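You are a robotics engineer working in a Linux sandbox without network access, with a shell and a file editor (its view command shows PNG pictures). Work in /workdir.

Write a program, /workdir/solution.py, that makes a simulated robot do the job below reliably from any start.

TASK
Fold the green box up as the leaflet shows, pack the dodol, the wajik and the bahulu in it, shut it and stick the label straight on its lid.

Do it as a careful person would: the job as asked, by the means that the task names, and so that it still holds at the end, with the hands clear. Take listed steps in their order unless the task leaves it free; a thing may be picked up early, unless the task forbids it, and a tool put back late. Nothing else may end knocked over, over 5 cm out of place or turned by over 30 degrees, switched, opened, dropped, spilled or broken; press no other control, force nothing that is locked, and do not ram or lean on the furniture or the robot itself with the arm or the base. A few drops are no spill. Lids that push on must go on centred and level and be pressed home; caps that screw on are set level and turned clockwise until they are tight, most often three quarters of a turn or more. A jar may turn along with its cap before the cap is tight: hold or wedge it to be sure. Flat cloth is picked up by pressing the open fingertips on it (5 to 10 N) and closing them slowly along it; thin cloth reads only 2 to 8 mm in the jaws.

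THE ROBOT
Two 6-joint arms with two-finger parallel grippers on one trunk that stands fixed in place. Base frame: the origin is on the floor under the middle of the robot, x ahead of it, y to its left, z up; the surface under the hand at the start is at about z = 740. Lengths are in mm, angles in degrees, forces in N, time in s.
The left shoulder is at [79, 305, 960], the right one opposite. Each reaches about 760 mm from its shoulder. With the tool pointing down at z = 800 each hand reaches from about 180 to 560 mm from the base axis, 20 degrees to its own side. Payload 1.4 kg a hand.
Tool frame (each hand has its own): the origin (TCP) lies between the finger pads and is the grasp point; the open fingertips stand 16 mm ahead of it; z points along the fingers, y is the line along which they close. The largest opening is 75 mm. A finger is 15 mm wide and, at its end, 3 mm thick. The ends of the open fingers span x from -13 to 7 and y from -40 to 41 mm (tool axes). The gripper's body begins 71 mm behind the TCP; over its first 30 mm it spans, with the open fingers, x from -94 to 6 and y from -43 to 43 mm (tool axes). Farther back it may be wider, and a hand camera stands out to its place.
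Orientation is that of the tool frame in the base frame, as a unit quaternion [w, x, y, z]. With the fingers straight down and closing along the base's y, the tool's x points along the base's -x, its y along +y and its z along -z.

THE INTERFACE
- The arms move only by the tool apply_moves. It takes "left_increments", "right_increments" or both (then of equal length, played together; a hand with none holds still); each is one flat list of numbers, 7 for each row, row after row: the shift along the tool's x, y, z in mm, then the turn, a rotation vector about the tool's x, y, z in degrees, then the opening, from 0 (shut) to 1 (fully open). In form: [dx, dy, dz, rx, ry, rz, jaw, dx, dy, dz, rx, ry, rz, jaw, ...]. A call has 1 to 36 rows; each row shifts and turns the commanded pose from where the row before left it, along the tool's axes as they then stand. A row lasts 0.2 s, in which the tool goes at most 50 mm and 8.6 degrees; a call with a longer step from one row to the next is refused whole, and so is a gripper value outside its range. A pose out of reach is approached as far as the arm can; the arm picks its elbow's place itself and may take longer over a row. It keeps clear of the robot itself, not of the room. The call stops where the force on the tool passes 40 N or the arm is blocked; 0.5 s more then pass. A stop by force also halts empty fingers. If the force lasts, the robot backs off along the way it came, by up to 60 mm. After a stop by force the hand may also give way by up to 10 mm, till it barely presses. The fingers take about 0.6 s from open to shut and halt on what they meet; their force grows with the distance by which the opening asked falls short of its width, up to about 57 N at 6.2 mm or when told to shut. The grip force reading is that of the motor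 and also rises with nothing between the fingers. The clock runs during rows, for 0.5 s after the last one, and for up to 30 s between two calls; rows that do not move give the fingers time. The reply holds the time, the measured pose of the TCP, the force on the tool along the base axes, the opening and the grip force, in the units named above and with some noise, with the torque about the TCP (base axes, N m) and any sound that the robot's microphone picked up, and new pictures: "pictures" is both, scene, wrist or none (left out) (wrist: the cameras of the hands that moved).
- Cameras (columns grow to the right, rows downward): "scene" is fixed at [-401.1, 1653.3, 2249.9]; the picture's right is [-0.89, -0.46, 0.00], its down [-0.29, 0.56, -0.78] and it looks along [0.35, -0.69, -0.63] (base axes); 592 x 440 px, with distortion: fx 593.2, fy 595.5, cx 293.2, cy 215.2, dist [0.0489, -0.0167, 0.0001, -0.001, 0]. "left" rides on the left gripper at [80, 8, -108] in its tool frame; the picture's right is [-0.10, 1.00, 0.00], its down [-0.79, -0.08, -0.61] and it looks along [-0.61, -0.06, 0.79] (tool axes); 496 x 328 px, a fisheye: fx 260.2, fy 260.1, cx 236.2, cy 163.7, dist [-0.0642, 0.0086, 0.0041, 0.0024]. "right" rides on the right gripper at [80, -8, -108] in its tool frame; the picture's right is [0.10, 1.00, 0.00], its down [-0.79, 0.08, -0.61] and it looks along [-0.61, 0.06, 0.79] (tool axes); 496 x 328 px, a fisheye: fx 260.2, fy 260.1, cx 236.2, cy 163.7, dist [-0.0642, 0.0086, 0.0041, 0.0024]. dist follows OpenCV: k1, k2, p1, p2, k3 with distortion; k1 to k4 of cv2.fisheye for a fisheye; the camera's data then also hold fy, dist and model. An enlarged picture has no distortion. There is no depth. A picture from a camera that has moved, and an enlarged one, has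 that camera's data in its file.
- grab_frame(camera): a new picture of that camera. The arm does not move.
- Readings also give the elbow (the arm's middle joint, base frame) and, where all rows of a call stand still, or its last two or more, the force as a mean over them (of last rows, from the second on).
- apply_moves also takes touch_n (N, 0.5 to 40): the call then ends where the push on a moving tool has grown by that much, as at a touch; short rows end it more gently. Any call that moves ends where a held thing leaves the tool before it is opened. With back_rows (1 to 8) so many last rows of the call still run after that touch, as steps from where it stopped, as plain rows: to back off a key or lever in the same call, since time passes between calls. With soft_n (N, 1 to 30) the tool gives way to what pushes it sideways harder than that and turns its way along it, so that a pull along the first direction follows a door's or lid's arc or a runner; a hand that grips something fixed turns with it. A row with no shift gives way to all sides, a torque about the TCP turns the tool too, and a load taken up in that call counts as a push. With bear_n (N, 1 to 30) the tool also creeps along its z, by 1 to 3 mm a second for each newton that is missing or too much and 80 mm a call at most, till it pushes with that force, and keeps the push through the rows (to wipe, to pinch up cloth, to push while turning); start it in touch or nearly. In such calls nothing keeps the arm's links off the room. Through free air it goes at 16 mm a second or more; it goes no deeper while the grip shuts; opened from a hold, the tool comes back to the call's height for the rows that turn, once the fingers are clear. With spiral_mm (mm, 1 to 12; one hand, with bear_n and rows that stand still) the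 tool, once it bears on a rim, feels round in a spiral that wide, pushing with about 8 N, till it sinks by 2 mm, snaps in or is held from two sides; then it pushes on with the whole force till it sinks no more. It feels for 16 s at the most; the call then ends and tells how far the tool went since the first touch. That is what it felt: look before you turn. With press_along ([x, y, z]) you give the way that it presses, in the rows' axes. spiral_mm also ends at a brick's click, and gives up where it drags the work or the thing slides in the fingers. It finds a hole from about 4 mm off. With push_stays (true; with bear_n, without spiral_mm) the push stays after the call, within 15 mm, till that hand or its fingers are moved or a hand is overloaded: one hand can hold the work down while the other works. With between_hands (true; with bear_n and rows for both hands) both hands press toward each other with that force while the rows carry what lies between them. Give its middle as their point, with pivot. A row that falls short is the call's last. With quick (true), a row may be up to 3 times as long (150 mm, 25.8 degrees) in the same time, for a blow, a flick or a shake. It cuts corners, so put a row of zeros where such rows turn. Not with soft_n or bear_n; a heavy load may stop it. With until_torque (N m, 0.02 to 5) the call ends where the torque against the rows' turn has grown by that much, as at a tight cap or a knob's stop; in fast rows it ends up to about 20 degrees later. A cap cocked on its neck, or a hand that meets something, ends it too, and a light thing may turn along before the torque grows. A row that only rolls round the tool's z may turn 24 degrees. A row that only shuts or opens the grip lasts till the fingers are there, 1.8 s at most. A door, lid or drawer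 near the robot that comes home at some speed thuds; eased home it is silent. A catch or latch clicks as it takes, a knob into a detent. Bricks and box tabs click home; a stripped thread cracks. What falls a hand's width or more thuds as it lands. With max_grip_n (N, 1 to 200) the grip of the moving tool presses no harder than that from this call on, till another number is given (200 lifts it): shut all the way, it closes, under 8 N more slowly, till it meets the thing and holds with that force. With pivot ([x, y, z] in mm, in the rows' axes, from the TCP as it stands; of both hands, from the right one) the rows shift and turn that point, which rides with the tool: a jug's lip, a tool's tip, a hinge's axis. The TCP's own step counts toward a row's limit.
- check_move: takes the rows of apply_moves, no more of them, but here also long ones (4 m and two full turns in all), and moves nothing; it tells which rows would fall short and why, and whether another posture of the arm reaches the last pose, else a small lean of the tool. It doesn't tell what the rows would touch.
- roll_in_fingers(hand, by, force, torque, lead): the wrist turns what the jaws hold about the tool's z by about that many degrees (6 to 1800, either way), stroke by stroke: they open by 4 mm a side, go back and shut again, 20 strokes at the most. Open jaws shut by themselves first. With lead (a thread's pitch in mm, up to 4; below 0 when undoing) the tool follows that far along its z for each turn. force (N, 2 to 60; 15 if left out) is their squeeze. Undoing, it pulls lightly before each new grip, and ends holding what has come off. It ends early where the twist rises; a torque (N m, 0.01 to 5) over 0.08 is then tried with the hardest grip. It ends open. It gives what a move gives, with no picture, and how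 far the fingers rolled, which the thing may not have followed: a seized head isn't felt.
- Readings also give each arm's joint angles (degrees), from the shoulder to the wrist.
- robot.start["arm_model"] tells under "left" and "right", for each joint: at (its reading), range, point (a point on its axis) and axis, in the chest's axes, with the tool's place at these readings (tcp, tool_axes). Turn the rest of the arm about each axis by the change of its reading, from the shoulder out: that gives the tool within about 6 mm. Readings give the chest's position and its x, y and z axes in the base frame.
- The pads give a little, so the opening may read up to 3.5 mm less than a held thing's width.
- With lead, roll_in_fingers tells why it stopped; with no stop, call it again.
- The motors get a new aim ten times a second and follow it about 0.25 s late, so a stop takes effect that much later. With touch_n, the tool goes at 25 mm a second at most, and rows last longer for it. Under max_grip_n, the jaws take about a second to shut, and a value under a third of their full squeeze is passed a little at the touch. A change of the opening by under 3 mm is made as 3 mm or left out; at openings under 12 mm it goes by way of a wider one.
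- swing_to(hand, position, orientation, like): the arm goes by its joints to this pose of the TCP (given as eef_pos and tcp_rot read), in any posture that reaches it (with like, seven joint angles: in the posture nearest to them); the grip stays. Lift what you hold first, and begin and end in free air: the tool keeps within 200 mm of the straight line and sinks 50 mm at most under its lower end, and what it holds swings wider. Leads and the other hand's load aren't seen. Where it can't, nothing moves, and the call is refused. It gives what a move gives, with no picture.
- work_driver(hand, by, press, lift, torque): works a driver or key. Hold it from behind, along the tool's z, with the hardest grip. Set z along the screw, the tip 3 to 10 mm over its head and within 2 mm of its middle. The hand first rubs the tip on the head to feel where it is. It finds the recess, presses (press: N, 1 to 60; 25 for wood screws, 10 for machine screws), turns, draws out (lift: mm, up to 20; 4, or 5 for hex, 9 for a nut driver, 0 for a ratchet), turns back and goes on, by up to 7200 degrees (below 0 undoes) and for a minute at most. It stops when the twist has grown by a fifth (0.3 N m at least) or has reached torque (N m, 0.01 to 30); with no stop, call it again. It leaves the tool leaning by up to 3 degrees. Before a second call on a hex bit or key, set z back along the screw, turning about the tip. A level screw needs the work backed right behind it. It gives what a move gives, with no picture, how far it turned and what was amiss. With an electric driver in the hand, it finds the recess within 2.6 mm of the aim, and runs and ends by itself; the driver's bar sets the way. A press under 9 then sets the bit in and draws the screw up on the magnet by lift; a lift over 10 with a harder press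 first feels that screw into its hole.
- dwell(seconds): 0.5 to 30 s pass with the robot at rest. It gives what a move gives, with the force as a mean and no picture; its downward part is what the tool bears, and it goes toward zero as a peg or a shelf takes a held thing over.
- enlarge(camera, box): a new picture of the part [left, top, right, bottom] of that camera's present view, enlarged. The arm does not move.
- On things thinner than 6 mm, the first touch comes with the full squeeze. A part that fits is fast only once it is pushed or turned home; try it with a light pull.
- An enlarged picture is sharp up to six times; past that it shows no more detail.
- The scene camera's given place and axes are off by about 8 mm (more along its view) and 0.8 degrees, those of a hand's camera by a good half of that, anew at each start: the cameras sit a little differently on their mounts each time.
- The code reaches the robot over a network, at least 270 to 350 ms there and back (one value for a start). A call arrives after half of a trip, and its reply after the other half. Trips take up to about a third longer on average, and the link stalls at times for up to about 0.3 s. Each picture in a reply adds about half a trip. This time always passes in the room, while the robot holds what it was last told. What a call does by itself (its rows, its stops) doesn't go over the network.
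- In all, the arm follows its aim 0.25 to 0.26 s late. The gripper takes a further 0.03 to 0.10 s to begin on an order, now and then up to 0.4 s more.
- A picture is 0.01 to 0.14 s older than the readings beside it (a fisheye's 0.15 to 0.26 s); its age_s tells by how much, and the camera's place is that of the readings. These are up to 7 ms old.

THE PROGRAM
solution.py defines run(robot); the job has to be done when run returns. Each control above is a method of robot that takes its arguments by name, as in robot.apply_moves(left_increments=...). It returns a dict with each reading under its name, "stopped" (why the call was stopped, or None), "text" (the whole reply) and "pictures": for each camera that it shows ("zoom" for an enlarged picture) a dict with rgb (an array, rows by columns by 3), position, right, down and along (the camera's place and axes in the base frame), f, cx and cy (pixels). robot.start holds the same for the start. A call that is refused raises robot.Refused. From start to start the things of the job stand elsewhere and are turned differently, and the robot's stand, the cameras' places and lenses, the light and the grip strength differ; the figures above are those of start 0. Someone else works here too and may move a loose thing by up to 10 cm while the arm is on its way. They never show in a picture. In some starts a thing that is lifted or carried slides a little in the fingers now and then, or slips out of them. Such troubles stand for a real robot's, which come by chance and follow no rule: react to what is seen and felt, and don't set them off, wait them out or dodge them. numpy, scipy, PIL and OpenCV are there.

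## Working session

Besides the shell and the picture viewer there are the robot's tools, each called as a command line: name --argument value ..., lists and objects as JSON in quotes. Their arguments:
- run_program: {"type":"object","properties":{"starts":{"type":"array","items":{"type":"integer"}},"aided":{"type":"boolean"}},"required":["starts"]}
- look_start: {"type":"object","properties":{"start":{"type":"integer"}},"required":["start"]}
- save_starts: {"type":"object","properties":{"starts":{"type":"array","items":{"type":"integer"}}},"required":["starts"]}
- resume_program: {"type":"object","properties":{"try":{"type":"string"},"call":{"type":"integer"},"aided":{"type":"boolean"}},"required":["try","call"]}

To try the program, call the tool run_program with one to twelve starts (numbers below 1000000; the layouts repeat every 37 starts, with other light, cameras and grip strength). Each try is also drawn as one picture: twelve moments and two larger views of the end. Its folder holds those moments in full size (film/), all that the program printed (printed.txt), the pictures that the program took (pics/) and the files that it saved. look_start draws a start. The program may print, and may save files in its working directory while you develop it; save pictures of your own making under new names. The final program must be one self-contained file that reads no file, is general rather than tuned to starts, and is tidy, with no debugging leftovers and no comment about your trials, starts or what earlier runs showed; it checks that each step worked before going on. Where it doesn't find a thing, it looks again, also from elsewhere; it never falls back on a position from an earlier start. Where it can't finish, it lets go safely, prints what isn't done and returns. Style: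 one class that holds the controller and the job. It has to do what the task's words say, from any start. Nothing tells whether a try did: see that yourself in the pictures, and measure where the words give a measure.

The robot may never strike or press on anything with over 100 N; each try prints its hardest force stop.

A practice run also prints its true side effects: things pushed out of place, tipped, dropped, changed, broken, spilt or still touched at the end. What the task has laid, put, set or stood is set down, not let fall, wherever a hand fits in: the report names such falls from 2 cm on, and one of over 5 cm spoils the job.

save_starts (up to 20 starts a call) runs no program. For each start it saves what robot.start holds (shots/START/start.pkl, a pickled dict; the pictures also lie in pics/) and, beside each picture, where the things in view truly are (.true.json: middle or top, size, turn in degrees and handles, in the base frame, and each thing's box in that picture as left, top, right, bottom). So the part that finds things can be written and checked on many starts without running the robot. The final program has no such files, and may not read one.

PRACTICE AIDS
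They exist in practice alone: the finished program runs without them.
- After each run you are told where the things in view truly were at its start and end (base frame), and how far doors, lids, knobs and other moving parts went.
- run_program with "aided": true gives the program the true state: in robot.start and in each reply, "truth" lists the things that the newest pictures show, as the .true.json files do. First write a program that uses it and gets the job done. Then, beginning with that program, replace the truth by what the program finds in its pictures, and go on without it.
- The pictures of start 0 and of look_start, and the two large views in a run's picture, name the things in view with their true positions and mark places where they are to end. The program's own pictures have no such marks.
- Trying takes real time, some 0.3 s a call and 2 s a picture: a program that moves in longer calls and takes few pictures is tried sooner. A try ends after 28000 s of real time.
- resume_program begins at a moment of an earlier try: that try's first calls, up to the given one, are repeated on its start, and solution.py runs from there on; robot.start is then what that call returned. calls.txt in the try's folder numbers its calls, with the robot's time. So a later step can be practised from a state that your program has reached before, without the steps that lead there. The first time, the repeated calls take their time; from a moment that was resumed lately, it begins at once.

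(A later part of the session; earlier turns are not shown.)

```bash
cd /workdir; cat src/50_pack.py src/60_work.py
```

```text
    # ---------------------------------------------------------------- packing

    @staticmethod
    def sweet_grips():
        """The poses of a hand on a sweet, and their costs."""
        lean, offset = choices(GRIP_LEANS, GRIP_OFFSETS)
        return placed(spin(Z, 90) @ spin(Y, 180 + lean), np.c_[0 * lean, offset, 3 + 0 * lean],
                      np.c_[-6.3 * np.sign(lean), 0 * lean, 0 * lean]), abs(lean) / 4 + abs(offset) / 3

    def sweet_step(self, title, name, places, costs, jaws, grips=None):
        """A hand comes down to a sweet at one of some places (box frame), changes its opening and goes up again."""
        poses, grip_costs = self.sweet_grips()
        k, grip = choices(range(len(places)), range(len(poses)) if grips is None else grips)
        goals = places[k] @ poses[grip]
        lifts = ((0, -36, 92), (0, -4, 72), (0, -2, 24)) if title == "put" else ((0, 0, 55), (0, 0, 24))
        ways = [to(shift(lift) @ goals, step=20) for lift in lifts]
        step = self.step(f"{title} the {name}", self.put, costs[k] + grip_costs[grip], (name, *self.packed),
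                         above=[dict(ways[0], jaw=jaws[0])], near=ways[1:], down=[to(goals, step=8)],
                         jaw=[to(jaw=jaws[1], rows=2)], up=[dict(way) for way in ways[::-1]])
        step.grips, step.name, step.places, step.down = grip, name, places[k], goals
        return step

    def takes(self, name, grips=None, askew=False):
        """The jobs that take a sweet off the table, the best first. Askew, the fingers turn it as they close."""
        yaw, roll = choices((0, 16, -16, 32, -32), (0, 9, -9)) if askew else np.zeros((2, 1))
        turns = pose(spin(Z, yaw) @ spin(Y, roll), np.outer(abs(roll) / 2.6, Z))
        places = inv(self.box) @ self.things[name][1] @ np.vstack([turns, pose(spin(Z, 180)) @ turns])
        step = self.sweet_step("take", name, places, np.tile(abs(yaw) / 2 + abs(roll), 2), (OPEN if askew else 68, SWEET[0]), grips)
        jobs = [job for h in HANDS for job in self.variants(step, h, self.box, self.margins.get(step.title, 0), 60)]
        return sorted(jobs, key=lambda job: job.cost)

    def take(self, job):
        """Takes a sweet with a light grip, after a last look at it from above."""
        h, name = job.hand, job.step.name
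        planned = self.things[name][1]
        self.approach(job)
        view = self.shoot(h)
        seen = view.found.get(name)
        if seen is None and self.sweet_at(view, name, carry(planned, np.outer((-34, -27, 27, 34), Y) + SWEET * Z)).sum() > 1:
            seen = planned
        if seen is None or norm(seen[:3, 3] - planned[:3, 3]) > 20:
            raise Snag(f"the {name} is not where it was")
        turn = wrap(2 * (heading(seen) - heading(planned))) / 2
        job.place = planar(*seen[:2, 3], heading(planned) + turn) @ inv(planned) @ self.box
        for phase in ("near", "down"):
            self.play(job, phase)
            self.settle(h)
        self.arms[h].load = 40
        self.play(job, "jaw", max_grip_n=SWEET_GRIP)
        self.await_jaws(h)
        self.note(name, None)
        self.check_grip(h, name)
        self.play(job, "up")
        self.check_grip(h, name)

    def nudge_step(self, name, side, end):
        """Shut fingers push a sweet's long side, in the middle or at one end, to where it is easier to take."""
        place, shoulder = self.things[name][1], self.arms["left"].points[0]
        shares = np.array([0, 0.25, 0.5, 0.75, 1])
        moves = swing(-17 * end * Y, Z, 60 * side * end * shares) if end else shift(np.outer(shares, -70 * side * X))
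        start, after = (carry(inv(place @ move), shoulder)[:2] for move in moves[[0, -1]])
        turns, tilts = uprights((20, 36, 50, 58))
        turns = spin(Z, np.degrees(np.arctan2(start[1], start[0]))) @ turns
        balls, radii = carry(pose(turns, 8 * Z), self.fingers[:, :3]), self.fingers[:, 3]
        out = SWEET[0] / 2 + np.where(balls[..., 2] - radii < SWEET[2], radii - side * balls[..., 0], 0).max(1).clip(max=13)
        goals = inv(self.box) @ place @ pose(turns, carry(moves, np.c_[side * out, 29 * end + 0 * out, 8 + 0 * out]))
        clear = shift((inv(self.box) @ place)[:3, 0] * side * 7) @ goals[0]
        costs = tilts / 12 + out / 8 + max(norm(after) - 560, 260 - norm(after), 0) / 2 + abs(unit(after)[0]) * (8 if norm(after) < 625 else -12)
        step = self.step("push the " + name, self.nudge, costs, (name,), above=[to(shift(0, 0, 40) @ clear, jaw=0)], near=[to(clear, step=12)],
                         push=[to(goal, step=9) for goal in goals], leave=[to(shift(0, 0, 50) @ goals[-1])])
        step.name, step.aim = name, place @ moves[-1]
        return step if norm(after) < max(norm(start), 610) else None

    def free_sweet(self, name):
        """Pushes a sweet that can't be taken as it lies, or moves the box away from it."""
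        steps = [self.nudge_step(name, side, end) for side in (1, -1) for end in (1, 0, -1)]
        jobs = [self.arrange(step, self.box) for step in steps if step]
        if any(jobs):
            return self.nudge(min(filter(None, jobs), key=lambda job: job.step.costs[job.hand][job.index]))
        self.obstacles[name] = block(self.things[name][1], np.array([170, 170, 200]))
        self.advance([(0, self.spread_step(0))], move=True)

    def nudge(self, job):
        self.approach(job)
        self.play(job, "near", max_grip_n=200)
        self.settle(job.hand)
        self.play(job, "push")
        self.note(job.step.name, job.step.aim)
        self.play(job, "leave")

    def check_grip(self, h, name):
        if not SWEET[0] - 8 < self.width(h) < SWEET[0] + 5:
            self.arms[h].load = 0
            raise Snag(f"the {name} is not in the fingers")

    def sweet_at(self, view, name, points):
        """Whether a view shows a sweet's wrapper at each of some points."""
        return sample(np.float32(self.wrappers(view)[name]), project(view.camera, carry(inv(self.eye(view)), points)), 0) > 0.5

    def slipped(self, job, view):
        """How far the sweet has slid along itself in the fingers, from where its nearer end is seen."""
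        h, step = job.hand, job.step
        sweet = self.where(h) @ inv(step.down[job.index]) @ step.places[job.index]
        way = np.sign(carry(inv(sweet), self.eye(view)[:3, 3])[1])
        offs = np.arange(-18.0, 19)
        height = SWEET[2] * (abs(carry(inv(sweet), self.eye(view)[:3, 3])[1]) < SWEET[1] / 2)
        seen = self.sweet_at(view, step.name, carry(sweet, np.outer(way * (SWEET[1] / 2 + offs), Y) + height * Z))
        return sweet[:3, 1] * way * (offs[seen].max() + 0.5 if seen.any() else 0)

    def put(self, job):
        """Sets down the sweet that a hand carries."""
        h, a = job.hand, self.arms[job.hand]
        self.begin(job)
        self.check_grip(h, job.step.name)
        job.place = shift(-self.slipped(job, self.shoot(h)) * (1, 1, 0)) @ job.place
        self.play(job, "near")
        self.settle(h)
        self.check_grip(h, job.step.name)
        self.play(job, "down")
        self.move({h: to(force=-1.5 * Z, rows=2)})
        self.note(job.step.name, job.place @ job.step.places[job.index] @ shift(0, 0, -job.step.places[job.index, 2, 3]))
        a.load = 0
        self.play(job, "jaw")
        self.play(job, "up")

    def put_step(self, name, places, costs, takes=None):
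        """The step that sets a sweet down at one of some places: with any grip, or with those by which it can be taken."""
        grips = takes and sorted({job.step.grips[job.index] for job in takes})
        step = self.sweet_step("put", name, np.vstack([places, places @ pose(spin(Z, 180))]), np.tile(costs, 2), (SWEET[0], SWEET[0] + 4.5), grips)
        for h in HANDS if takes else ():
            step.gaps[h][~np.isin(step.grips, [job.step.grips[job.index] for job in takes if job.hand == h])] = -1
        return step

    def free_spots(self, grips):
        """Poses (box frame) on the free table at which the left hand can take a sweet with one of some grips, and their costs."""
        x, y, yaw = choices(np.arange(self.table_edge + 80, 540, 40), range(100, 520, 40), range(0, 360, 24))
        places = planar(x, y, yaw)
        blocks = [*self.obstacles.values(), *self.box_slabs().values(), block(self.box, np.array([200, 110, 3]))]
        room = np.min([box_distance(carry(inv(frame), places[:, :3, 3] + 30 * Z), low - 200 * Z, high) for frame, low, high in blocks], 0)
        q, spare = self.motor_angles("left", places[:, None] @ self.sweet_grips()[0][grips])
        k = np.flatnonzero((room > 55) & (spare.max(1) > 8))
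        k = k[self.room(self.body("left", q[k, spare[k].argmax(1)], OPEN)) > 8]
        costs = self.random.uniform(0, 8, len(k)) - np.minimum(room[k], 130) / 4 - np.minimum(spare[k].max(1), 20) / 2
        best = np.argsort(costs)[:24]
        return inv(self.box) @ places[k[best]], costs[best]

    def shift_sweet(self, take, put, grips):
        """Takes a sweet and sets it down. If that fails with it still held, sets it down on the table."""
        try:
            self.take(take)
            put.step.run(put)
        except Snag as snag:
            if self.arms[take.hand].load:
                with suppress(Snag):
                    self.check_grip(take.hand, take.step.name)
            self.recover(snag)
            self.inspect(take.hand, {})
            for step in (put.step, self.put_step(take.step.name, *self.free_spots(grips), [take])) * 2:
                step.gaps[take.hand][step.grips != take.step.grips[take.index]], step.gaps[OTHER[take.hand]][:] = -1, -1
                job = self.arms[take.hand].load and self.arrange(step, self.box)
                with suppress(Snag):
                    job and self.put(job)

    def spread_step(self, x):
        """Shut fingers go down between the sweets and open, to make room for one more. They push at the middle, lest the sweets turn."""
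        y, lean = choices((9, 6, 3, -2, -8), (32, 36, 40, 44, 48))
        goals = placed(spin(Z, 90) @ spin(Y, 180 - lean), np.c_[0 * y, y, 10 + 0 * y], 6.3 * X)
        return self.step("make room", self.spread, 3 * abs(y + 1 - 0.23 * lean), tuple(SWEETS), above=[to(shift(x, -24, 80) @ goals, jaw=OPEN)],
                         near=[to(jaw=0, rows=3), to(shift(x, -4, 60) @ goals), to(shift(x, 0, 22) @ goals, step=25)],
                         down=[to(shift(x, 0, 0) @ goals, step=8)],
                         spread=[to(shift(x * (ROOM - jaw) / ROOM, 0, 0) @ goals, jaw=jaw, rows=2) for jaw in (20, 32, 44, ROOM)],
                         leave=[to(jaw=40, rows=2), to(shift(0, -4, 60) @ goals), to(shift(0, -24, 80) @ goals)])

    def play_all(self, job):
        self.begin(job)
        for phase in list(job.step.phases)[1:]:
            self.play(job, phase, max_grip_n=200)
            if phase == "near":
                self.settle(job.hand)

    def spread(self, job):
        self.play_all(job)
        for spot in self.packed.values():
            spot[0, 3] = np.copysign(max(abs(spot[0, 3]), (ROOM + SWEET[0]) / 2 + 4.5), spot[0, 3])

    def pack(self, name):
        """One try at bringing a sweet into the box, or a step toward it. Tells whether it was there already."""
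        if name in self.packed:
            return True
        if self.packed:
            self.view_inside()
        xs = np.arange(-34.0, 35)
        ends = [carry(spot, np.outer((-42, 0, 42), Y))[:, 0] for other, spot in self.packed.items() if other != name]
        room = np.min([abs(xs[:, None] - end).min(1) - SWEET[0] / 2 for end in ends] or [99 - xs], 0)
        x, room = xs[room.argmax()], room.max()
        if 6 < room < (27, 25, 0)[min(self.failures.get("make room", 0), 2)]:
            self.advance([(0, self.spread_step(x))])
            return False
        self.seek(name)
        if name in self.packed:
            return False
        slot = planar(x, 2, 0, 2 * HALF_CARD + SWEET[2] * (room < 25))[None]
        step = self.put_step(name, slot, np.zeros(1))
        grips = np.unique(step.grips[step.gaps["left"] >= min(step.gaps["left"].max(), 1)])
        takes = self.takes(name, grips)
        step = takes and self.put_step(name, slot, np.zeros(1), takes)
        put = step and self.arrange(step, self.box)
        if takes and not put:
            self.advance([(0, step)], move=True)
            return False
        if not put:
            takes = self.takes(name) or self.takes(name, askew=True)
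            put = takes and self.arrange(self.put_step(name, *self.free_spots(grips), takes[:12]), self.box)
        if not put:
            self.free_sweet(name)
            return False
        take = next(job for job in takes if job.hand == put.hand and job.step.grips[job.index] == put.step.grips[put.index])
        self.shift_sweet(take, put, grips)
        self.seek(name)
        return False

    # ---------------------------------------------------------------- shutting

    def wing_step(self, name, yaw):
        """One finger sweeps a wing of the upright lid round and squeezes it toward the lid, which the other finger backs.

        The other hand steadies the lid by its tuck.
        """
        panel, rest, lid = self.panels[name], self.angles[name], self.folded()["lid"]
        flip, lean = choices((1, -1), (40, 30, 48, 55, 20))
        x, costs = panel.axis * flip[:, None], abs(lean - 40) / 5
        lean = lean * np.where(x[:, 1] > 0.5, -1, 1)
        turns = spin(panel.axis, -yaw) @ aimed(-panel.way * cos(lean[:, None]) + x * sin(lean[:, None]), x)
        peak = WING_PEAK
        after = self.set_by(rest, peak, FLAP_TIME)

        def at(a, share=1.0, clear=0, back=0, radius=44, **more):
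            frame, wide = self.folded({name: a})[name], max(a, 90)
            jaw = radius * max(sin(wide) / cos(yaw), sin(wide + yaw)) + 3 + (peak - wide) / 10
            tip = np.c_[-6.3 * np.sign(lean), np.sign(turns[:, 2, 1]) * (jaw / 2 + 2.7 * max(cos(a), 0)), 0 * flip]
            point = carry(frame, (panel.hinge + radius * panel.way) * (1, 0, 0) + 178 * Y - clear * Z)
            force = frame[:3, 2] * (1, a < 100, 1) * share * self.moment(name, a if share == 1 else peak) / radius
            return to(placed(lid[:3, :3] @ turns, point, tip) @ shift(0, 0, -back), jaw=jaw, at=tip, force=force, angles={name: a}, **more)

        angles = [a for a in (15, 30, 45, 60, 75, 90, 105, 120, 134) if rest + 6 < a < peak - 6]
        step = self.step(
            f"bend {name} at {yaw}", self.push, costs, (name, "lid"), True,
            above=[at(rest, 0, 15, 65)], over=[at(rest, 0, 15)] + [at(a, rows=1 + (a > 100)) for a in (rest, *angles, peak)],
            leave=[at(after + (peak - after) * t, t, radius=38 - 6 * t, rows=3) for t in (0.72, 0.35, 0)]
            + [at(after - 6, 0, 8, radius=38), at(after - 6, 0, 8, 60)])
        step.holds, step.after, step.disturbs = dict(over=FLAP_TIME), {name: after}, ["lid", "tuck"]
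        ways, _, costs = self.pinch_ways("tuck", (10, -10, 35, -35, 58, -58), (0, 14, -14, 28, -28, 42, -42, 55, -55), self.angles["tuck"], 38, True)
< truncated lines 254-275 >
...ront wall and lets the tuck go, and the rear finger pushes the lid home.

        The hand pushes downward all the while, since a push along the lid's way would slide the box.
        """
        spot, flip, lean = choices((0, 24, -24, 48, -48), (1, -1), (0, 14, -14, 28, -28))
        x, costs = X * flip[:, None], abs(lean) / 4 + abs(spot) / 8
        upright = aimed(-Z * cos(lean[:, None]) + x * sin(lean[:, None]), x)
        start, rest, corner = self.angles["lid"], self.angles["tuck"], self.panels["tuck"].hinge * Y
        first, second = (np.interp(start, (0, 10, 40), (more, more + 10, 44)) for more in (14, 22))
        caught = max(rest + 12, 100)

        def at(angles, tilt, point, finger, jaw, force, **more):
            tip = np.c_[-6.3 * np.sign(lean), finger * np.sign(upright[:, 1, 1]) * jaw / 2, 0 * lean]
            return to(placed(spin(X, tilt) @ upright, point + X * spot[:, None], tip), jaw=jaw, at=tip, force=force, angles=angles, **more)

        def on_tuck(lid, tuck, clear=0, up=0, press=1.0, **more):
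            angles = {"lid": lid, "tuck": tuck}
            frames = self.folded(angles)
            front, rear, normal = carry(frames["tuck"], corner + 41 * Y), carry(frames["lid"], corner - heel * Y), frames["lid"][:3, 2]
            tilt = np.clip(np.degrees(np.arctan2(*(rear - front)[:0:-1])), max(lid - 42, -14), 36)
            jaw = (rear - front) @ normal / (spin(X, tilt) @ Y @ normal) + clear
            push = frames["tuck"][:3, 2] * self.moment("tuck", tuck) / 41 if clear else -Z * press * self.moment("lid", lid) / WEDGE_LEVER
            return at(angles, tilt, front + up * Z, -1, min(jaw, OPEN), push, **more)

        def on_lid(lid, press, tilt=0, jaw=OPEN, up=0, **more):
            point = carry(self.folded({"lid": lid})["lid"], corner - heel * Y)
            return at({"lid": lid, "tuck": 90 + (90 - lid) * 0.7}, tilt, point + up * Z, 1, jaw, -Z * press, **more)

        def home(press):
            stages = (73, 1.5, 27, 38), (75, 2, 14, 46), (78, 3, 3, 55), (82, 4, 0, 64), (88, 5, 0, OPEN), (90, 5, 0, OPEN)
            return [on_lid(lid, press * self.moment("lid", lid) / (104 - heel) + more, tilt, jaw, rows=3) for lid, more, tilt, jaw in stages]

        above = on_tuck(start, rest, OPEN, 55)
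        step = self.step(
            "shut the lid", self.shut, costs, ("lid", "tuck"), above=[above], near=[on_tuck(start, rest, OPEN, 12)],
            over=[on_tuck(start + (first - start) * t ** 0.6, rest + (caught - rest) * t, 12 - 9 * t, rows=2) for t in (0, 0.25, 0.5, 0.75, 1)],
            wedge=[on_tuck(first + (second - first) * t, caught + (bent - caught) * t, press=t, rows=2) for t in (0.25, 0.5, 0.75, 1)],
            down=[on_tuck(lid, bent, rows=2) for lid in np.linspace(second, 72, 9)[1:]],
            home=home(1), press=[on_lid(90, LID_PRESS, rows=4)], leave=[on_lid(90, 0, rows=4), on_lid(90, 0, up=70)],
            away=[dict(above, angles={"lid": 45})])
        step.harder = [([on_tuck(72, bent, press=press, rows=4)], home(press)) for press in (1.4, 1.8)]
        step.back = [on_tuck(lid, bent, press=0, rows=2) for lid in (60, 50, 42)] + [on_tuck(40, 90, 12, rows=5), on_tuck(40, 90, OPEN, 60)]
        step.after, step.disturbs, tuck = {"lid": 90}, ["tuck"], self.set_by(rest, bent, 6)
        step.mishaps = [{"lid": lid, "tuck": tuck if lid < 60 else 90 + (90 - lid) * 0.7} for lid in (15, 30, 42, 54, 66, 78)]
        return step

    def shut(self, job):
        h = job.hand

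        def short():
            return self.where(h)[2, 3] - self.arms[h].goal[2, 3]

        self.begin(job)
        for phase in ("near", "over", "wedge", "down"):
            self.play(job, phase, max_grip_n=200)
            if phase != "wedge":
                self.settle(h)
        home = "home"
        for harder, firmer in job.step.harder:
            if short() > 4:
                home = firmer
                self.play(job, harder)
                self.wait(CREEP / 2)
        if short() > 8:
            return self.play(job, job.step.back)
        self.play(job, home)
        if short() < 3:
            self.angles.update(tuck=90, back=91)
            self.play(job, "press")
            self.wait(FLAP_TIME)
        self.play(job, "leave")
        self.play(job, "away")

    def press_step(self, title, points, force):
        """Shut fingertips press straight down on some points, one after the other."""
        turns, tilts = uprights()
        ways = []
        for point in points:
            ways += [to(pose(turns, point + 14 * Z), force=0 * Z, rows=2), to(pose(turns, point), force=-2 * Z, rows=2),
                     to(force=-force * Z, rows=2), to(rows=2), to(pose(turns, point + 14 * Z), force=0 * Z, rows=3)]
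        return self.step(title, self.play_all, tilts / 3, tuple(self.panels), above=[to(pose(turns, points[0] + 70 * Z), jaw=OPEN)],
                         near=[to(jaw=0, rows=3), to(pose(turns, points[0] + 15 * Z))], press=ways,
                         leave=[to(pose(turns, points[-1] + 70 * Z))])

    def shut_lid(self):
        """One try at shutting the lid, at a place where it can then be labelled. Tells whether it was shut already."""
        a = self.angles
        if a["lid"] > 86:
            return True
        steps = []
        if a["lid"] < 20:
            steps = [(abs(yaw) / 10, self.wing_step(side + " wing", yaw)) for side in HANDS if a[side + " wing"] < 82 for yaw in (0, 18, -18)]
            steps = steps or [(rank, self.tuck_step(peak)) for rank, peak in ((0, 102), (1, 95)) if a["tuck"] < 48]
        if a["lid"] > 64 and not self.failures.get("press the lid home"):
            steps = [(0, self.press_step("press the lid home", [LID - 40 * Y + x * X for x in (0, 55, -55)], 15))]
            steps[0][1].after = {"lid": 90}
        if not steps:
            lay = self.lay_step(dict.fromkeys(self.peels(), 0))
            steps = [(abs(heel - 46), self.shut_step(heel)) for heel in (46, 50, 42)]
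            for _, step in steps:
                step.needs = [lay] * (self.slack < 12)
            self.failures.pop("press the lid home", 0)
        self.advance(steps)
        return False

    # ---------------------------------------------------------------- labelling

    @staticmethod
    def label_grips(places):
        """Poses of a hand that holds the end of a label at some places; their slopes, kinds of hold, and costs."""
        flips, leans = choices((1, -1), (0, 18, -18, 33, -33, -48, -62))
        k, slope, kind = choices(range(len(places)), (45, 35, 55, 65, 76), range(len(flips)))
        turns = aimed(Y * cos(slope[:, None]) - Z * sin(slope[:, None]), X * flips[kind, None]) @ spin(Y, leans[kind])
        return places[k], pose(turns, -LABEL_GRIP * Y), slope, kind, abs(slope - 42) / 1.5 + abs(leans[kind]) / 3.5

    def peel_step(self, draw):
        """A hand pinches the end of the label that stands out from the feeder, and takes the label off, drawing it back by a share."""
        places, grips, _, kinds, costs = self.label_grips((inv(self.box) @ self.things["label"][1])[None])
        step = self.step("peel the label", self.peel, costs, ("label", "feeder"),
                         above=[to(places @ grips @ shift(0, 0, -48 - 12 * draw), jaw=44)], near=[to(places @ grips @ shift(0, 0, -25))],
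                         on=[to(places @ grips)], pinch=[to(jaw=22, rows=2), to(places @ grips @ shift(0, 0, -1), jaw=0, rows=4)],
                         off=[to(places @ shift(0, -back * draw, up) @ grips, step=6) for back, up in ((6, 8), (18, 30), (30, 85))])
        step.kinds = kinds
        return step

    def peels(self):
        """The best job that takes the label, for each hand and each kind of hold."""
        for share, draw in zip(*choices((1, 0), (1, 0, -0.6))):
            step = self.peel_step(draw)
            margin = share * self.margins.get(step.title, 0)
            jobs = {(h, step.kinds[job.index]): job for h in HANDS for job in self.variants(step, h, self.box, margin, 72)[::-1]}
            if jobs:
                return jobs
        return {}

    def peel(self, job):
        h = job.hand
        self.approach(job)
        for phase in ("near", "on"):
            self.play(job, phase)
            self.settle(h)
        self.play(job, "pinch", max_grip_n=200)
        self.play(job, "off")
        self.arms[h].load, self.label_hold = 40, (h, job.step.kinds[job.index])

    def lay_step(self, holds):
        """The label's free end is set on the lid and the rest lowered after it; the other hand holds it while the fingers leave.

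        holds: the hands and kinds of hold to choose from, with their costs.
        """
        places, grips, slopes, kinds, costs = self.label_grips(planar(*LID[:2], np.array([0, 180]), LID[2]))
        free = LABEL[1] / 2 + LABEL_GRIP

        def at(angle, up=0, back=0, jaw=0, **more):
            lifts = np.c_[0 * slopes, LABEL_DRAG + free * (1 - cos(angle)) - back + jaw / 2 * sin(slopes),
                          free * sin(angle) + up + (3 + jaw / 2) * cos(slopes)]
            return to(places @ shift(lifts) @ grips, jaw=jaw, **more)

        step = self.step("lay the label", self.lay, costs, tuple(self.panels), True,
                         above=[at(slopes, 40, angles={"lid": 90, "tuck": 90})], near=[at(slopes, 12)],
                         down=[at(slopes * share, step=6) for share in (1, 0.75, 0.5, 0.25, 0)] + [to(force=-2 * Z, rows=2)],
                         leave=[at(0 * slopes, 1, 0, 20, force=0 * Z, rows=3), at(0 * slopes, 3, 34, 20, step=5), at(0 * slopes, 60, 50, 20)])
        step.spots, step.hold = [LID + (x, y, 0) for x in (0, 16, -16) for y in (-32, -22, 22, 32)], 7.0
        step.held_from = -4
        for h in HANDS:
            extra = np.array([holds.get((h, kind), np.inf) for kind in kinds])
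            step.gaps[h][np.isinf(extra)], step.costs[h] = -1, step.costs[h] + extra.clip(max=0)
        step.kinds = kinds
        return step

    def lay_job(self, holds):
        """The best way to lay a label that is held in one of some ways: with the other hand's help, or else without."""
        step = self.lay_step(holds)
        for step.held in True, False:
            job = self.arrange(step, self.box)
            if job:
                return job
        raise Snag("the label can't be brought to the lid")

    def lay(self, job):
        self.begin(job)
        self.play(job, "near")
        self.settle(job.hand)
        self.arms[job.hand].load = 0
        self.play(job, "down")
        if job.holder:
            with suppress(Snag):
                self.hold(job)
        self.play(job, "leave")
        self.end(job)

    def label_on_lid(self):
        """Looks at the shut box from above. Returns the label's pose in the box frame, if it lies on the lid."""
        for h in "right", "left", "right":
            view = self.view_of(h, self.box @ shift(LID), np.array([150, 100, 0]), (200, 270))
            if view and self.look(h, view):
                place = self.spot_label(view, carry(self.box, LID), 45, True)
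                return None if place is None else inv(self.box) @ place
        raise Snag("the lid can't be seen")

    def stick_label(self):
        """One try at taking the label to the lid, or at rubbing it on once it lies there. Tells whether that is done."""
        if not any(a.load for a in self.arms.values()):
            place = self.label_on_lid()
            if place is not None:
                spots = carry(place, [(x, y, 0) for x, y in ((0, 0), (-19, 29), (19, 29), (19, 0), (19, -29), (-19, -29), (-19, 0))])
                return self.advance([(0, self.press_step("press the label on", spots, 7))])
            self.seek_label()
            peels = self.peels()
            lay = self.lay_job({hold: job.cost for hold, job in peels.items()})
            self.peel(peels[lay.hand, lay.step.kinds[lay.index]])
        self.lay(self.lay_job({self.label_hold: 0}))
        return False

    # ---------------------------------------------------------------- the job

    def get_bearings(self):
        """Learns the errors of both arms from the flat blank, and finds the table's edge and the things."""
        views = [self.prepare(h, self.robot.start["pictures"][h]) for h in HANDS]
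        for view in views:
            self.fit_mount(view)
            self.look(view.hand, view)
        for h in HANDS:
            self.park(OTHER[h])
            views += self.calibrate(h, 9)
            colours = np.vstack([view.rgb[::6, ::6].reshape(-1, 3) for view in views if view.hand == h])
            self.arms[h].white = np.median(colours[colours.min(1) > np.percentile(colours.min(1), 60)], 0)
        self.table_edge = self.find_table_edge(views)
        self.note_leaflet()
        for view in views:
            self.notice(view)
            if view.hand == "right" and "label" not in self.things:
                self.note_label(view)
        self.seek_label()
        for name in SWEETS:
            if name not in self.things:
                self.seek(name)
        self.note_leaflet()

    def note_leaflet(self):
        """Keeps the arms from the back of the table, where the leaflet stands, except where things are known to lie."""
        back = max(self.table_edge + 460, carry(self.box, self.edges.points)[:, 0].max())
        ys = [place[1, 3] for _, place in self.things.values() if place[0, 3] > back - 110]
        left, right = min([y - 85 for y in ys if y > 0] + [600]), max([y + 85 for y in ys if y < 0] + [-600])
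        self.obstacles["leaflet"] = (planar(back, 0, 0) @ pose(spin(Y, 20)), np.array([0, right, 0]), np.array([200, left, 300]))

    def persist(self, lack, one_try, tries):
        """Repeats a stage until it finds that it is done. After any mishap it lets go and looks at the box again."""
        for _ in range(tries):
            try:
                if one_try():
                    return
            except Exception as mishap:
                with suppress(Exception):
                    self.recover(mishap)
                    self.inspect("left", {})
            if self.reply["t"] > PATIENCE:
                break
        raise Snag(lack)

    def work(self):
        try:
            self.get_bearings()
            self.persist("the box is not folded", self.fold_tray, 75)
            for name in SWEETS:
                self.persist(f"the {name} is not packed", lambda: self.pack(name), 12)
            self.persist("the lid is not shut", self.shut_lid, 20)
            self.persist("the label is not on the lid", self.stick_label, 8)
            self.persist("the lid has not stayed shut", self.shut_lid, 3)
            print("done")
        except Snag as snag:
            print("not done:", snag)
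        for h in HANDS:
            with suppress(Snag):
                self.arms[h].load = 0
                self.travel(h, shift(0, 0, 60) @ self.arms[h].goal, OPEN)
                self.park(h)
```

```bash
cd /workdir; sed -n 250,280p src/50_pack.py; cat src/01_const.py
```

```text
            leave=[at(after + (peak - after) * t, t, radius=38 - 6 * t, rows=3) for t in (0.72, 0.35, 0)]
            + [at(after - 6, 0, 8, radius=38), at(after - 6, 0, 8, 60)])
        step.holds, step.after, step.disturbs = dict(over=FLAP_TIME), {name: after}, ["lid", "tuck"]
        ways, _, costs = self.pinch_ways("tuck", (10, -10, 35, -35, 58, -58), (0, 14, -14, 28, -28, 42, -42, 55, -55), self.angles["tuck"], 38, True)
        step.holders, step.hold = self.step("hold", None, costs, ("tuck",), above=ways[:1], on=[dict(ways[1], angles={name: 125})]), 1.0
        return step

    def tuck_step(self, peak):
        """A hand pinches the tuck of the upright lid and turns it over, pressing the box to the table through the lid."""
        rests = {name: self.angles[name] for name in ("lid", "tuck")}
        start, lid = max(rests["tuck"], 0), rests["lid"] + 4
        ways, grip, costs = self.pinch_ways("tuck", (0, 30, -30, 52, -52, 66, -66), (0, 20, -20, 38, -38, 48, -48, 56, -56, 64, -64, 72, -72, 80, -80), start, 26)
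        rest = self.set_by(start, peak, TUCK_TIME)

        def at(a):
            return self.linked("tuck", grip, {"lid": lid, "tuck": a}, rests, PINCH_PRESS)

        step = self.step("fold the tuck", self.fold, costs, ("tuck", "lid"), above=ways[:1], pinch=ways[1:],
                         over=[at(a) for a in np.linspace(start, peak, 9)[1:]], back=[at(a) for a in np.linspace(peak, rest + 8, 4)[1:]],
                         leave=self.letting_go("tuck", grip, {"lid": lid, "tuck": rest + 8}))
        step.seconds, step.after, step.disturbs = TUCK_TIME, {"tuck": rest}, ["lid"]
        return step

    def shut_step(self, heel, bent=140):
        """The front finger pushes the tuck down till the jaws hold tuck and lid as a wedge. The hand swings the wedge over
        till the tuck's end is behind the front wall and lets the tuck go, and the rear finger pushes the lid home.

        The hand pushes downward all the while, since a push along the lid's way would slide the box.
        """
        spot, flip, lean = choices((0, 24, -24, 48, -48), (1, -1), (0, 14, -14, 28, -28))
        x, costs = X * flip[:, None], abs(lean) / 4 + abs(spot) / 8


# The blank, lying flat. Each panel: its parent, the way in which it extends from its crease,
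# the crease's distance from the middle along that way, and its outline from crease end to crease end.
HALF_CARD = 1.5
FLOOR_X, FLOOR_Y, WALL = 98.3, 54.1, 63.1
EAR = [(95, 57), (143, 58), (147, 62), (147, 100), (122, 114), (95, 115.2)]
MIDDLE_PANELS = {
    "front": ("floor", -Y, 54.1, [(-97, -54.1), (-97, -117.3), (-11, -117.3), (-7.5, -109.5), (0, -106.5),
                                  (7.5, -109.5), (11, -117.3), (97, -117.3), (97, -54.1)]),
    "back": ("floor", Y, 54.1, [(97, 54.1), (97, 117.2), (-97, 117.2), (-97, 54.1)]),
    "lid": ("back", Y, 117.2, [(88, 117.2), (88, 221.8), (-88, 221.8), (-88, 117.2)]),
    "tuck": ("lid", Y, 221.8, [(83.5, 221.8), (83.5, 262), (81, 271), (75, 277), (67, 280), (-67, 280),
                               (-75, 277), (-81, 271), (-83.5, 262), (-83.5, 221.8)]),
}
SIDE_PANELS = {
    "front ear": ("front", 95, [(x, -y) for x, y in EAR[::-1]]),
    "back ear": ("back", 95, EAR),
    "outer": ("floor", 98.3, [(98.3, -55.5), (161.3, -55.5), (161.3, 55.5), (98.3, 55.5)]),
    "top": ("outer", 161.3, [(161.3, -53.5), (168.1, -53.5), (168.1, 53.5), (161.3, 53.5)]),
    "inner": ("top", 168.1, [(168.1, -51.5), (232, -49), (232, 49), (168.1, 51.5)]),
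    "wing": ("lid", 87, [(87, 118), (100, 123), (115, 132), (130, 146), (143.5, 165), (143.5, 197), (87, 216.8)]),
}
SLOT = [(89, 17), (89, 39.5), (94, 39.5), (94, 17), (89, 17)]

# The sweets in the order of packing, with the hues of their wrappers (0 is red, 1 yellow), and the things' sizes.
SWEETS = {"dodol": (0.15, 0.55), "wajik": (0.55, 1.0), "bahulu": (-0.3, 0.15)}
SWEET, FEEDER, LABEL = np.array([46.0, 85, 18]), np.array([118.0, 120, 75]), np.array([60.0, 80])

# The left gripper's outline as its camera sees it when it is open, from the fingertips.
GRIPPER_OUTLINE = [
    [(6.5, -62, -75), (7.4, -61.1, -71.3), (7.4, -55.1, -56.6), (7.1, -47.6, -38), (6.7, -44.4, -28.9),
     (6, -40.2, -1.3), (6, -37.5, -1.3), (-7.3, -37.5, -1.6), (-37.1, -37.5, -44.1), (-48.4, -37.5, -60.8)],
    [(-36.4, 37.5, -47.6), (-8.8, 37.5, -3.4), (6, 37.5, -1.3), (6, 40.2, -1.3), (7.2, 44.4, -29.9),
     (7.6, 49.8, -44), (7.1, 59.8, -67), (6.4, 60.6, -80.6)],
    [(2.3, -17.9, -88.6), (2.3, -1, -88.6)],
    [(8.4, 3.1, -81.7), (8.5, 21, -81.7)],
]

PALM = np.array([8.4, 0, -81.7])

# For each joint: how far its motor and its gear give (degrees per N m), and its dead band from friction.
SOFTNESS = 1 / np.radians([80, 80, 80, 10, 10, 10])
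GIVE = np.array([0.1, 0.03, 0.04, 0.25, 0.55, 0.4])
DEAD_BAND = np.array([0.22, 0.9, 0.62, 0.63, 0.48, 0.5])
# How far the fingertips are told beyond what they press on at most, lest the robot take the arm for blocked.
USUAL_LAG, LONGEST_LAG, SHOVE_LAG = 108.0, 128.0, 190.0
# What is learnt about an arm: joint offsets, pose of its base, pose of its camera, give under load.
ARM_MEAN = np.r_[np.zeros(18), 0, 0, -0.1, 0.6, 0.9, 0]
ARM_SPREAD = np.r_[np.full(6, 3.0), 1, 1, 1, 15, 15, 8, 0.4, 0.4, 0.4, 4, 4, 6, 0.01, 0.2, 0.3, 0.5, 0.5, 0.5]
LOOK_NOISE = np.r_[np.full(3, 0.15), np.full(3, 0.7)]
PLATE = (np.array([-150, -600, 801]), np.array([151, 600, 864]))

# A crease: its stiffness and that of the lid's (N mm per degree and mm of length), the share of a bend that stays,
# the bend that springs back whole, and the time in which that part sets too while the bend is held.
CREASE, LID_CREASE, SET_SHARE, YIELD, CREEP = 0.013, 0.048, 0.6, 15.0, 10.0
# Flaps that are lifted off the table: their length, and where along the crease they can be taken.
FLAPS = {"front": (63.2, (-72, -45, 45, 72)), "lid": (104.6, (-60, 0, 60)), "tuck": (58.2, (-48, 0, 48)),
         **{f"{h} inner": (60.0, (0,)) for h in HANDS}, **{f"{h} wing": (56.5, (181 * SIDE[h],)) for h in HANDS}}
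HOLD, PINCH_HOLD, LEVER_PRESS, PINCH_PRESS, SWEET_GRIP, TWIST = 15.0, 7.0, 19.0, 3.8, 4.0, 450.0
FLAP_TIME, WALL_TIME, TUCK_TIME, WING_PEAK, LID_PRESS, WEDGE_LEVER = 14, 18, 24, 153, 22.0, 45.0
# Pressing a rolled wall home: where along it the palm bears, the steady force and the brief one, and the jaws' openings.
RIDGE_SPOT, RIDGE_PRESS, SHOVE, LOOSE, SNUG = -36.0, 27.0, 37.0, 14.5, 9.8
# Grips on a sweet: how far the hand leans along it, and how far from its middle it is taken.
GRIP_LEANS, GRIP_OFFSETS = (0, 14, -14, 24, -24, 31, -31, 42, -42, 55, -55), (0, 8, -8, 15, -15, 26, -26)
# How wide the fingers open between two sweets to make room for the third.
ROOM = 51.0
# How far from the label's middle the fingertips hold it and how far it follows them as they leave; the middle of the shut lid's top.
LABEL_GRIP, LABEL_DRAG, LID = 23.0, 3.0, np.array([0, 1.8, WALL + 2 * HALF_CARD])
# The time (s) after which the job is given up.
PATIENCE = 2300


class Snag(Exception):
    """A step that did not go as planned."""


def to(goal=None, **more):
    """A waypoint: goal (pose of the fingertips), force, at (where it acts), jaw, step, rows, angles (of the box)."""
    return dict(more, goal=goal)


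def aimed(along, x):
    """The turn of a hand with its fingers along a way and its camera toward x."""
    along = unit(along)
    x = unit(x - along * dot(along, np.asarray(x, float))[..., None])
    return np.stack(np.broadcast_arrays(x, np.cross(along, x), along), -1)


def placed(turn, place, at=(0, 0, 0)):
    """The pose with this turn that puts the hand's point `at` on a place."""
    return pose(turn, place) @ shift(-np.asarray(at, float))


def choices(*lists):
    """All the combinations of some values, as one array for each list."""
    return [v.ravel() for v in np.meshgrid(*(np.asarray(v) for v in lists), indexing="ij")]


def uprights(tilts=(14, 28)):
    """Turns of a hand that points more or less down, and their tilts."""
    tilt, way, roll = choices((0, *tilts), range(0, 360, 45), range(0, 360, 45))
    tilt, way, roll = (v[(tilt > 0) | (way == 0)] for v in (tilt, way, roll))
    return spin(np.c_[cos(way), sin(way), 0 * way], tilt) @ spin(Z, roll) @ spin(Y, 180), tilt


def drag(force):
    """The level part of a force on the box, less the friction that its downward part makes."""
    level = force * (1, 1, 0)
    return level * np.clip(1 + 0.3 * force[..., 2] / (norm(level) + 0.01), 0, 1)[..., None]


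def block(place, size):
    return place, size * (-0.5, -0.5, 0), size * (0.5, 0.5, 1)


def box_distance(points, low, high):
    gap = np.maximum(low - points, points - high)
    return norm(np.maximum(gap, 0)) + np.minimum(gap.max(-1), 0)


class Packer:
    """The controller of the two arms, and the job."""
```

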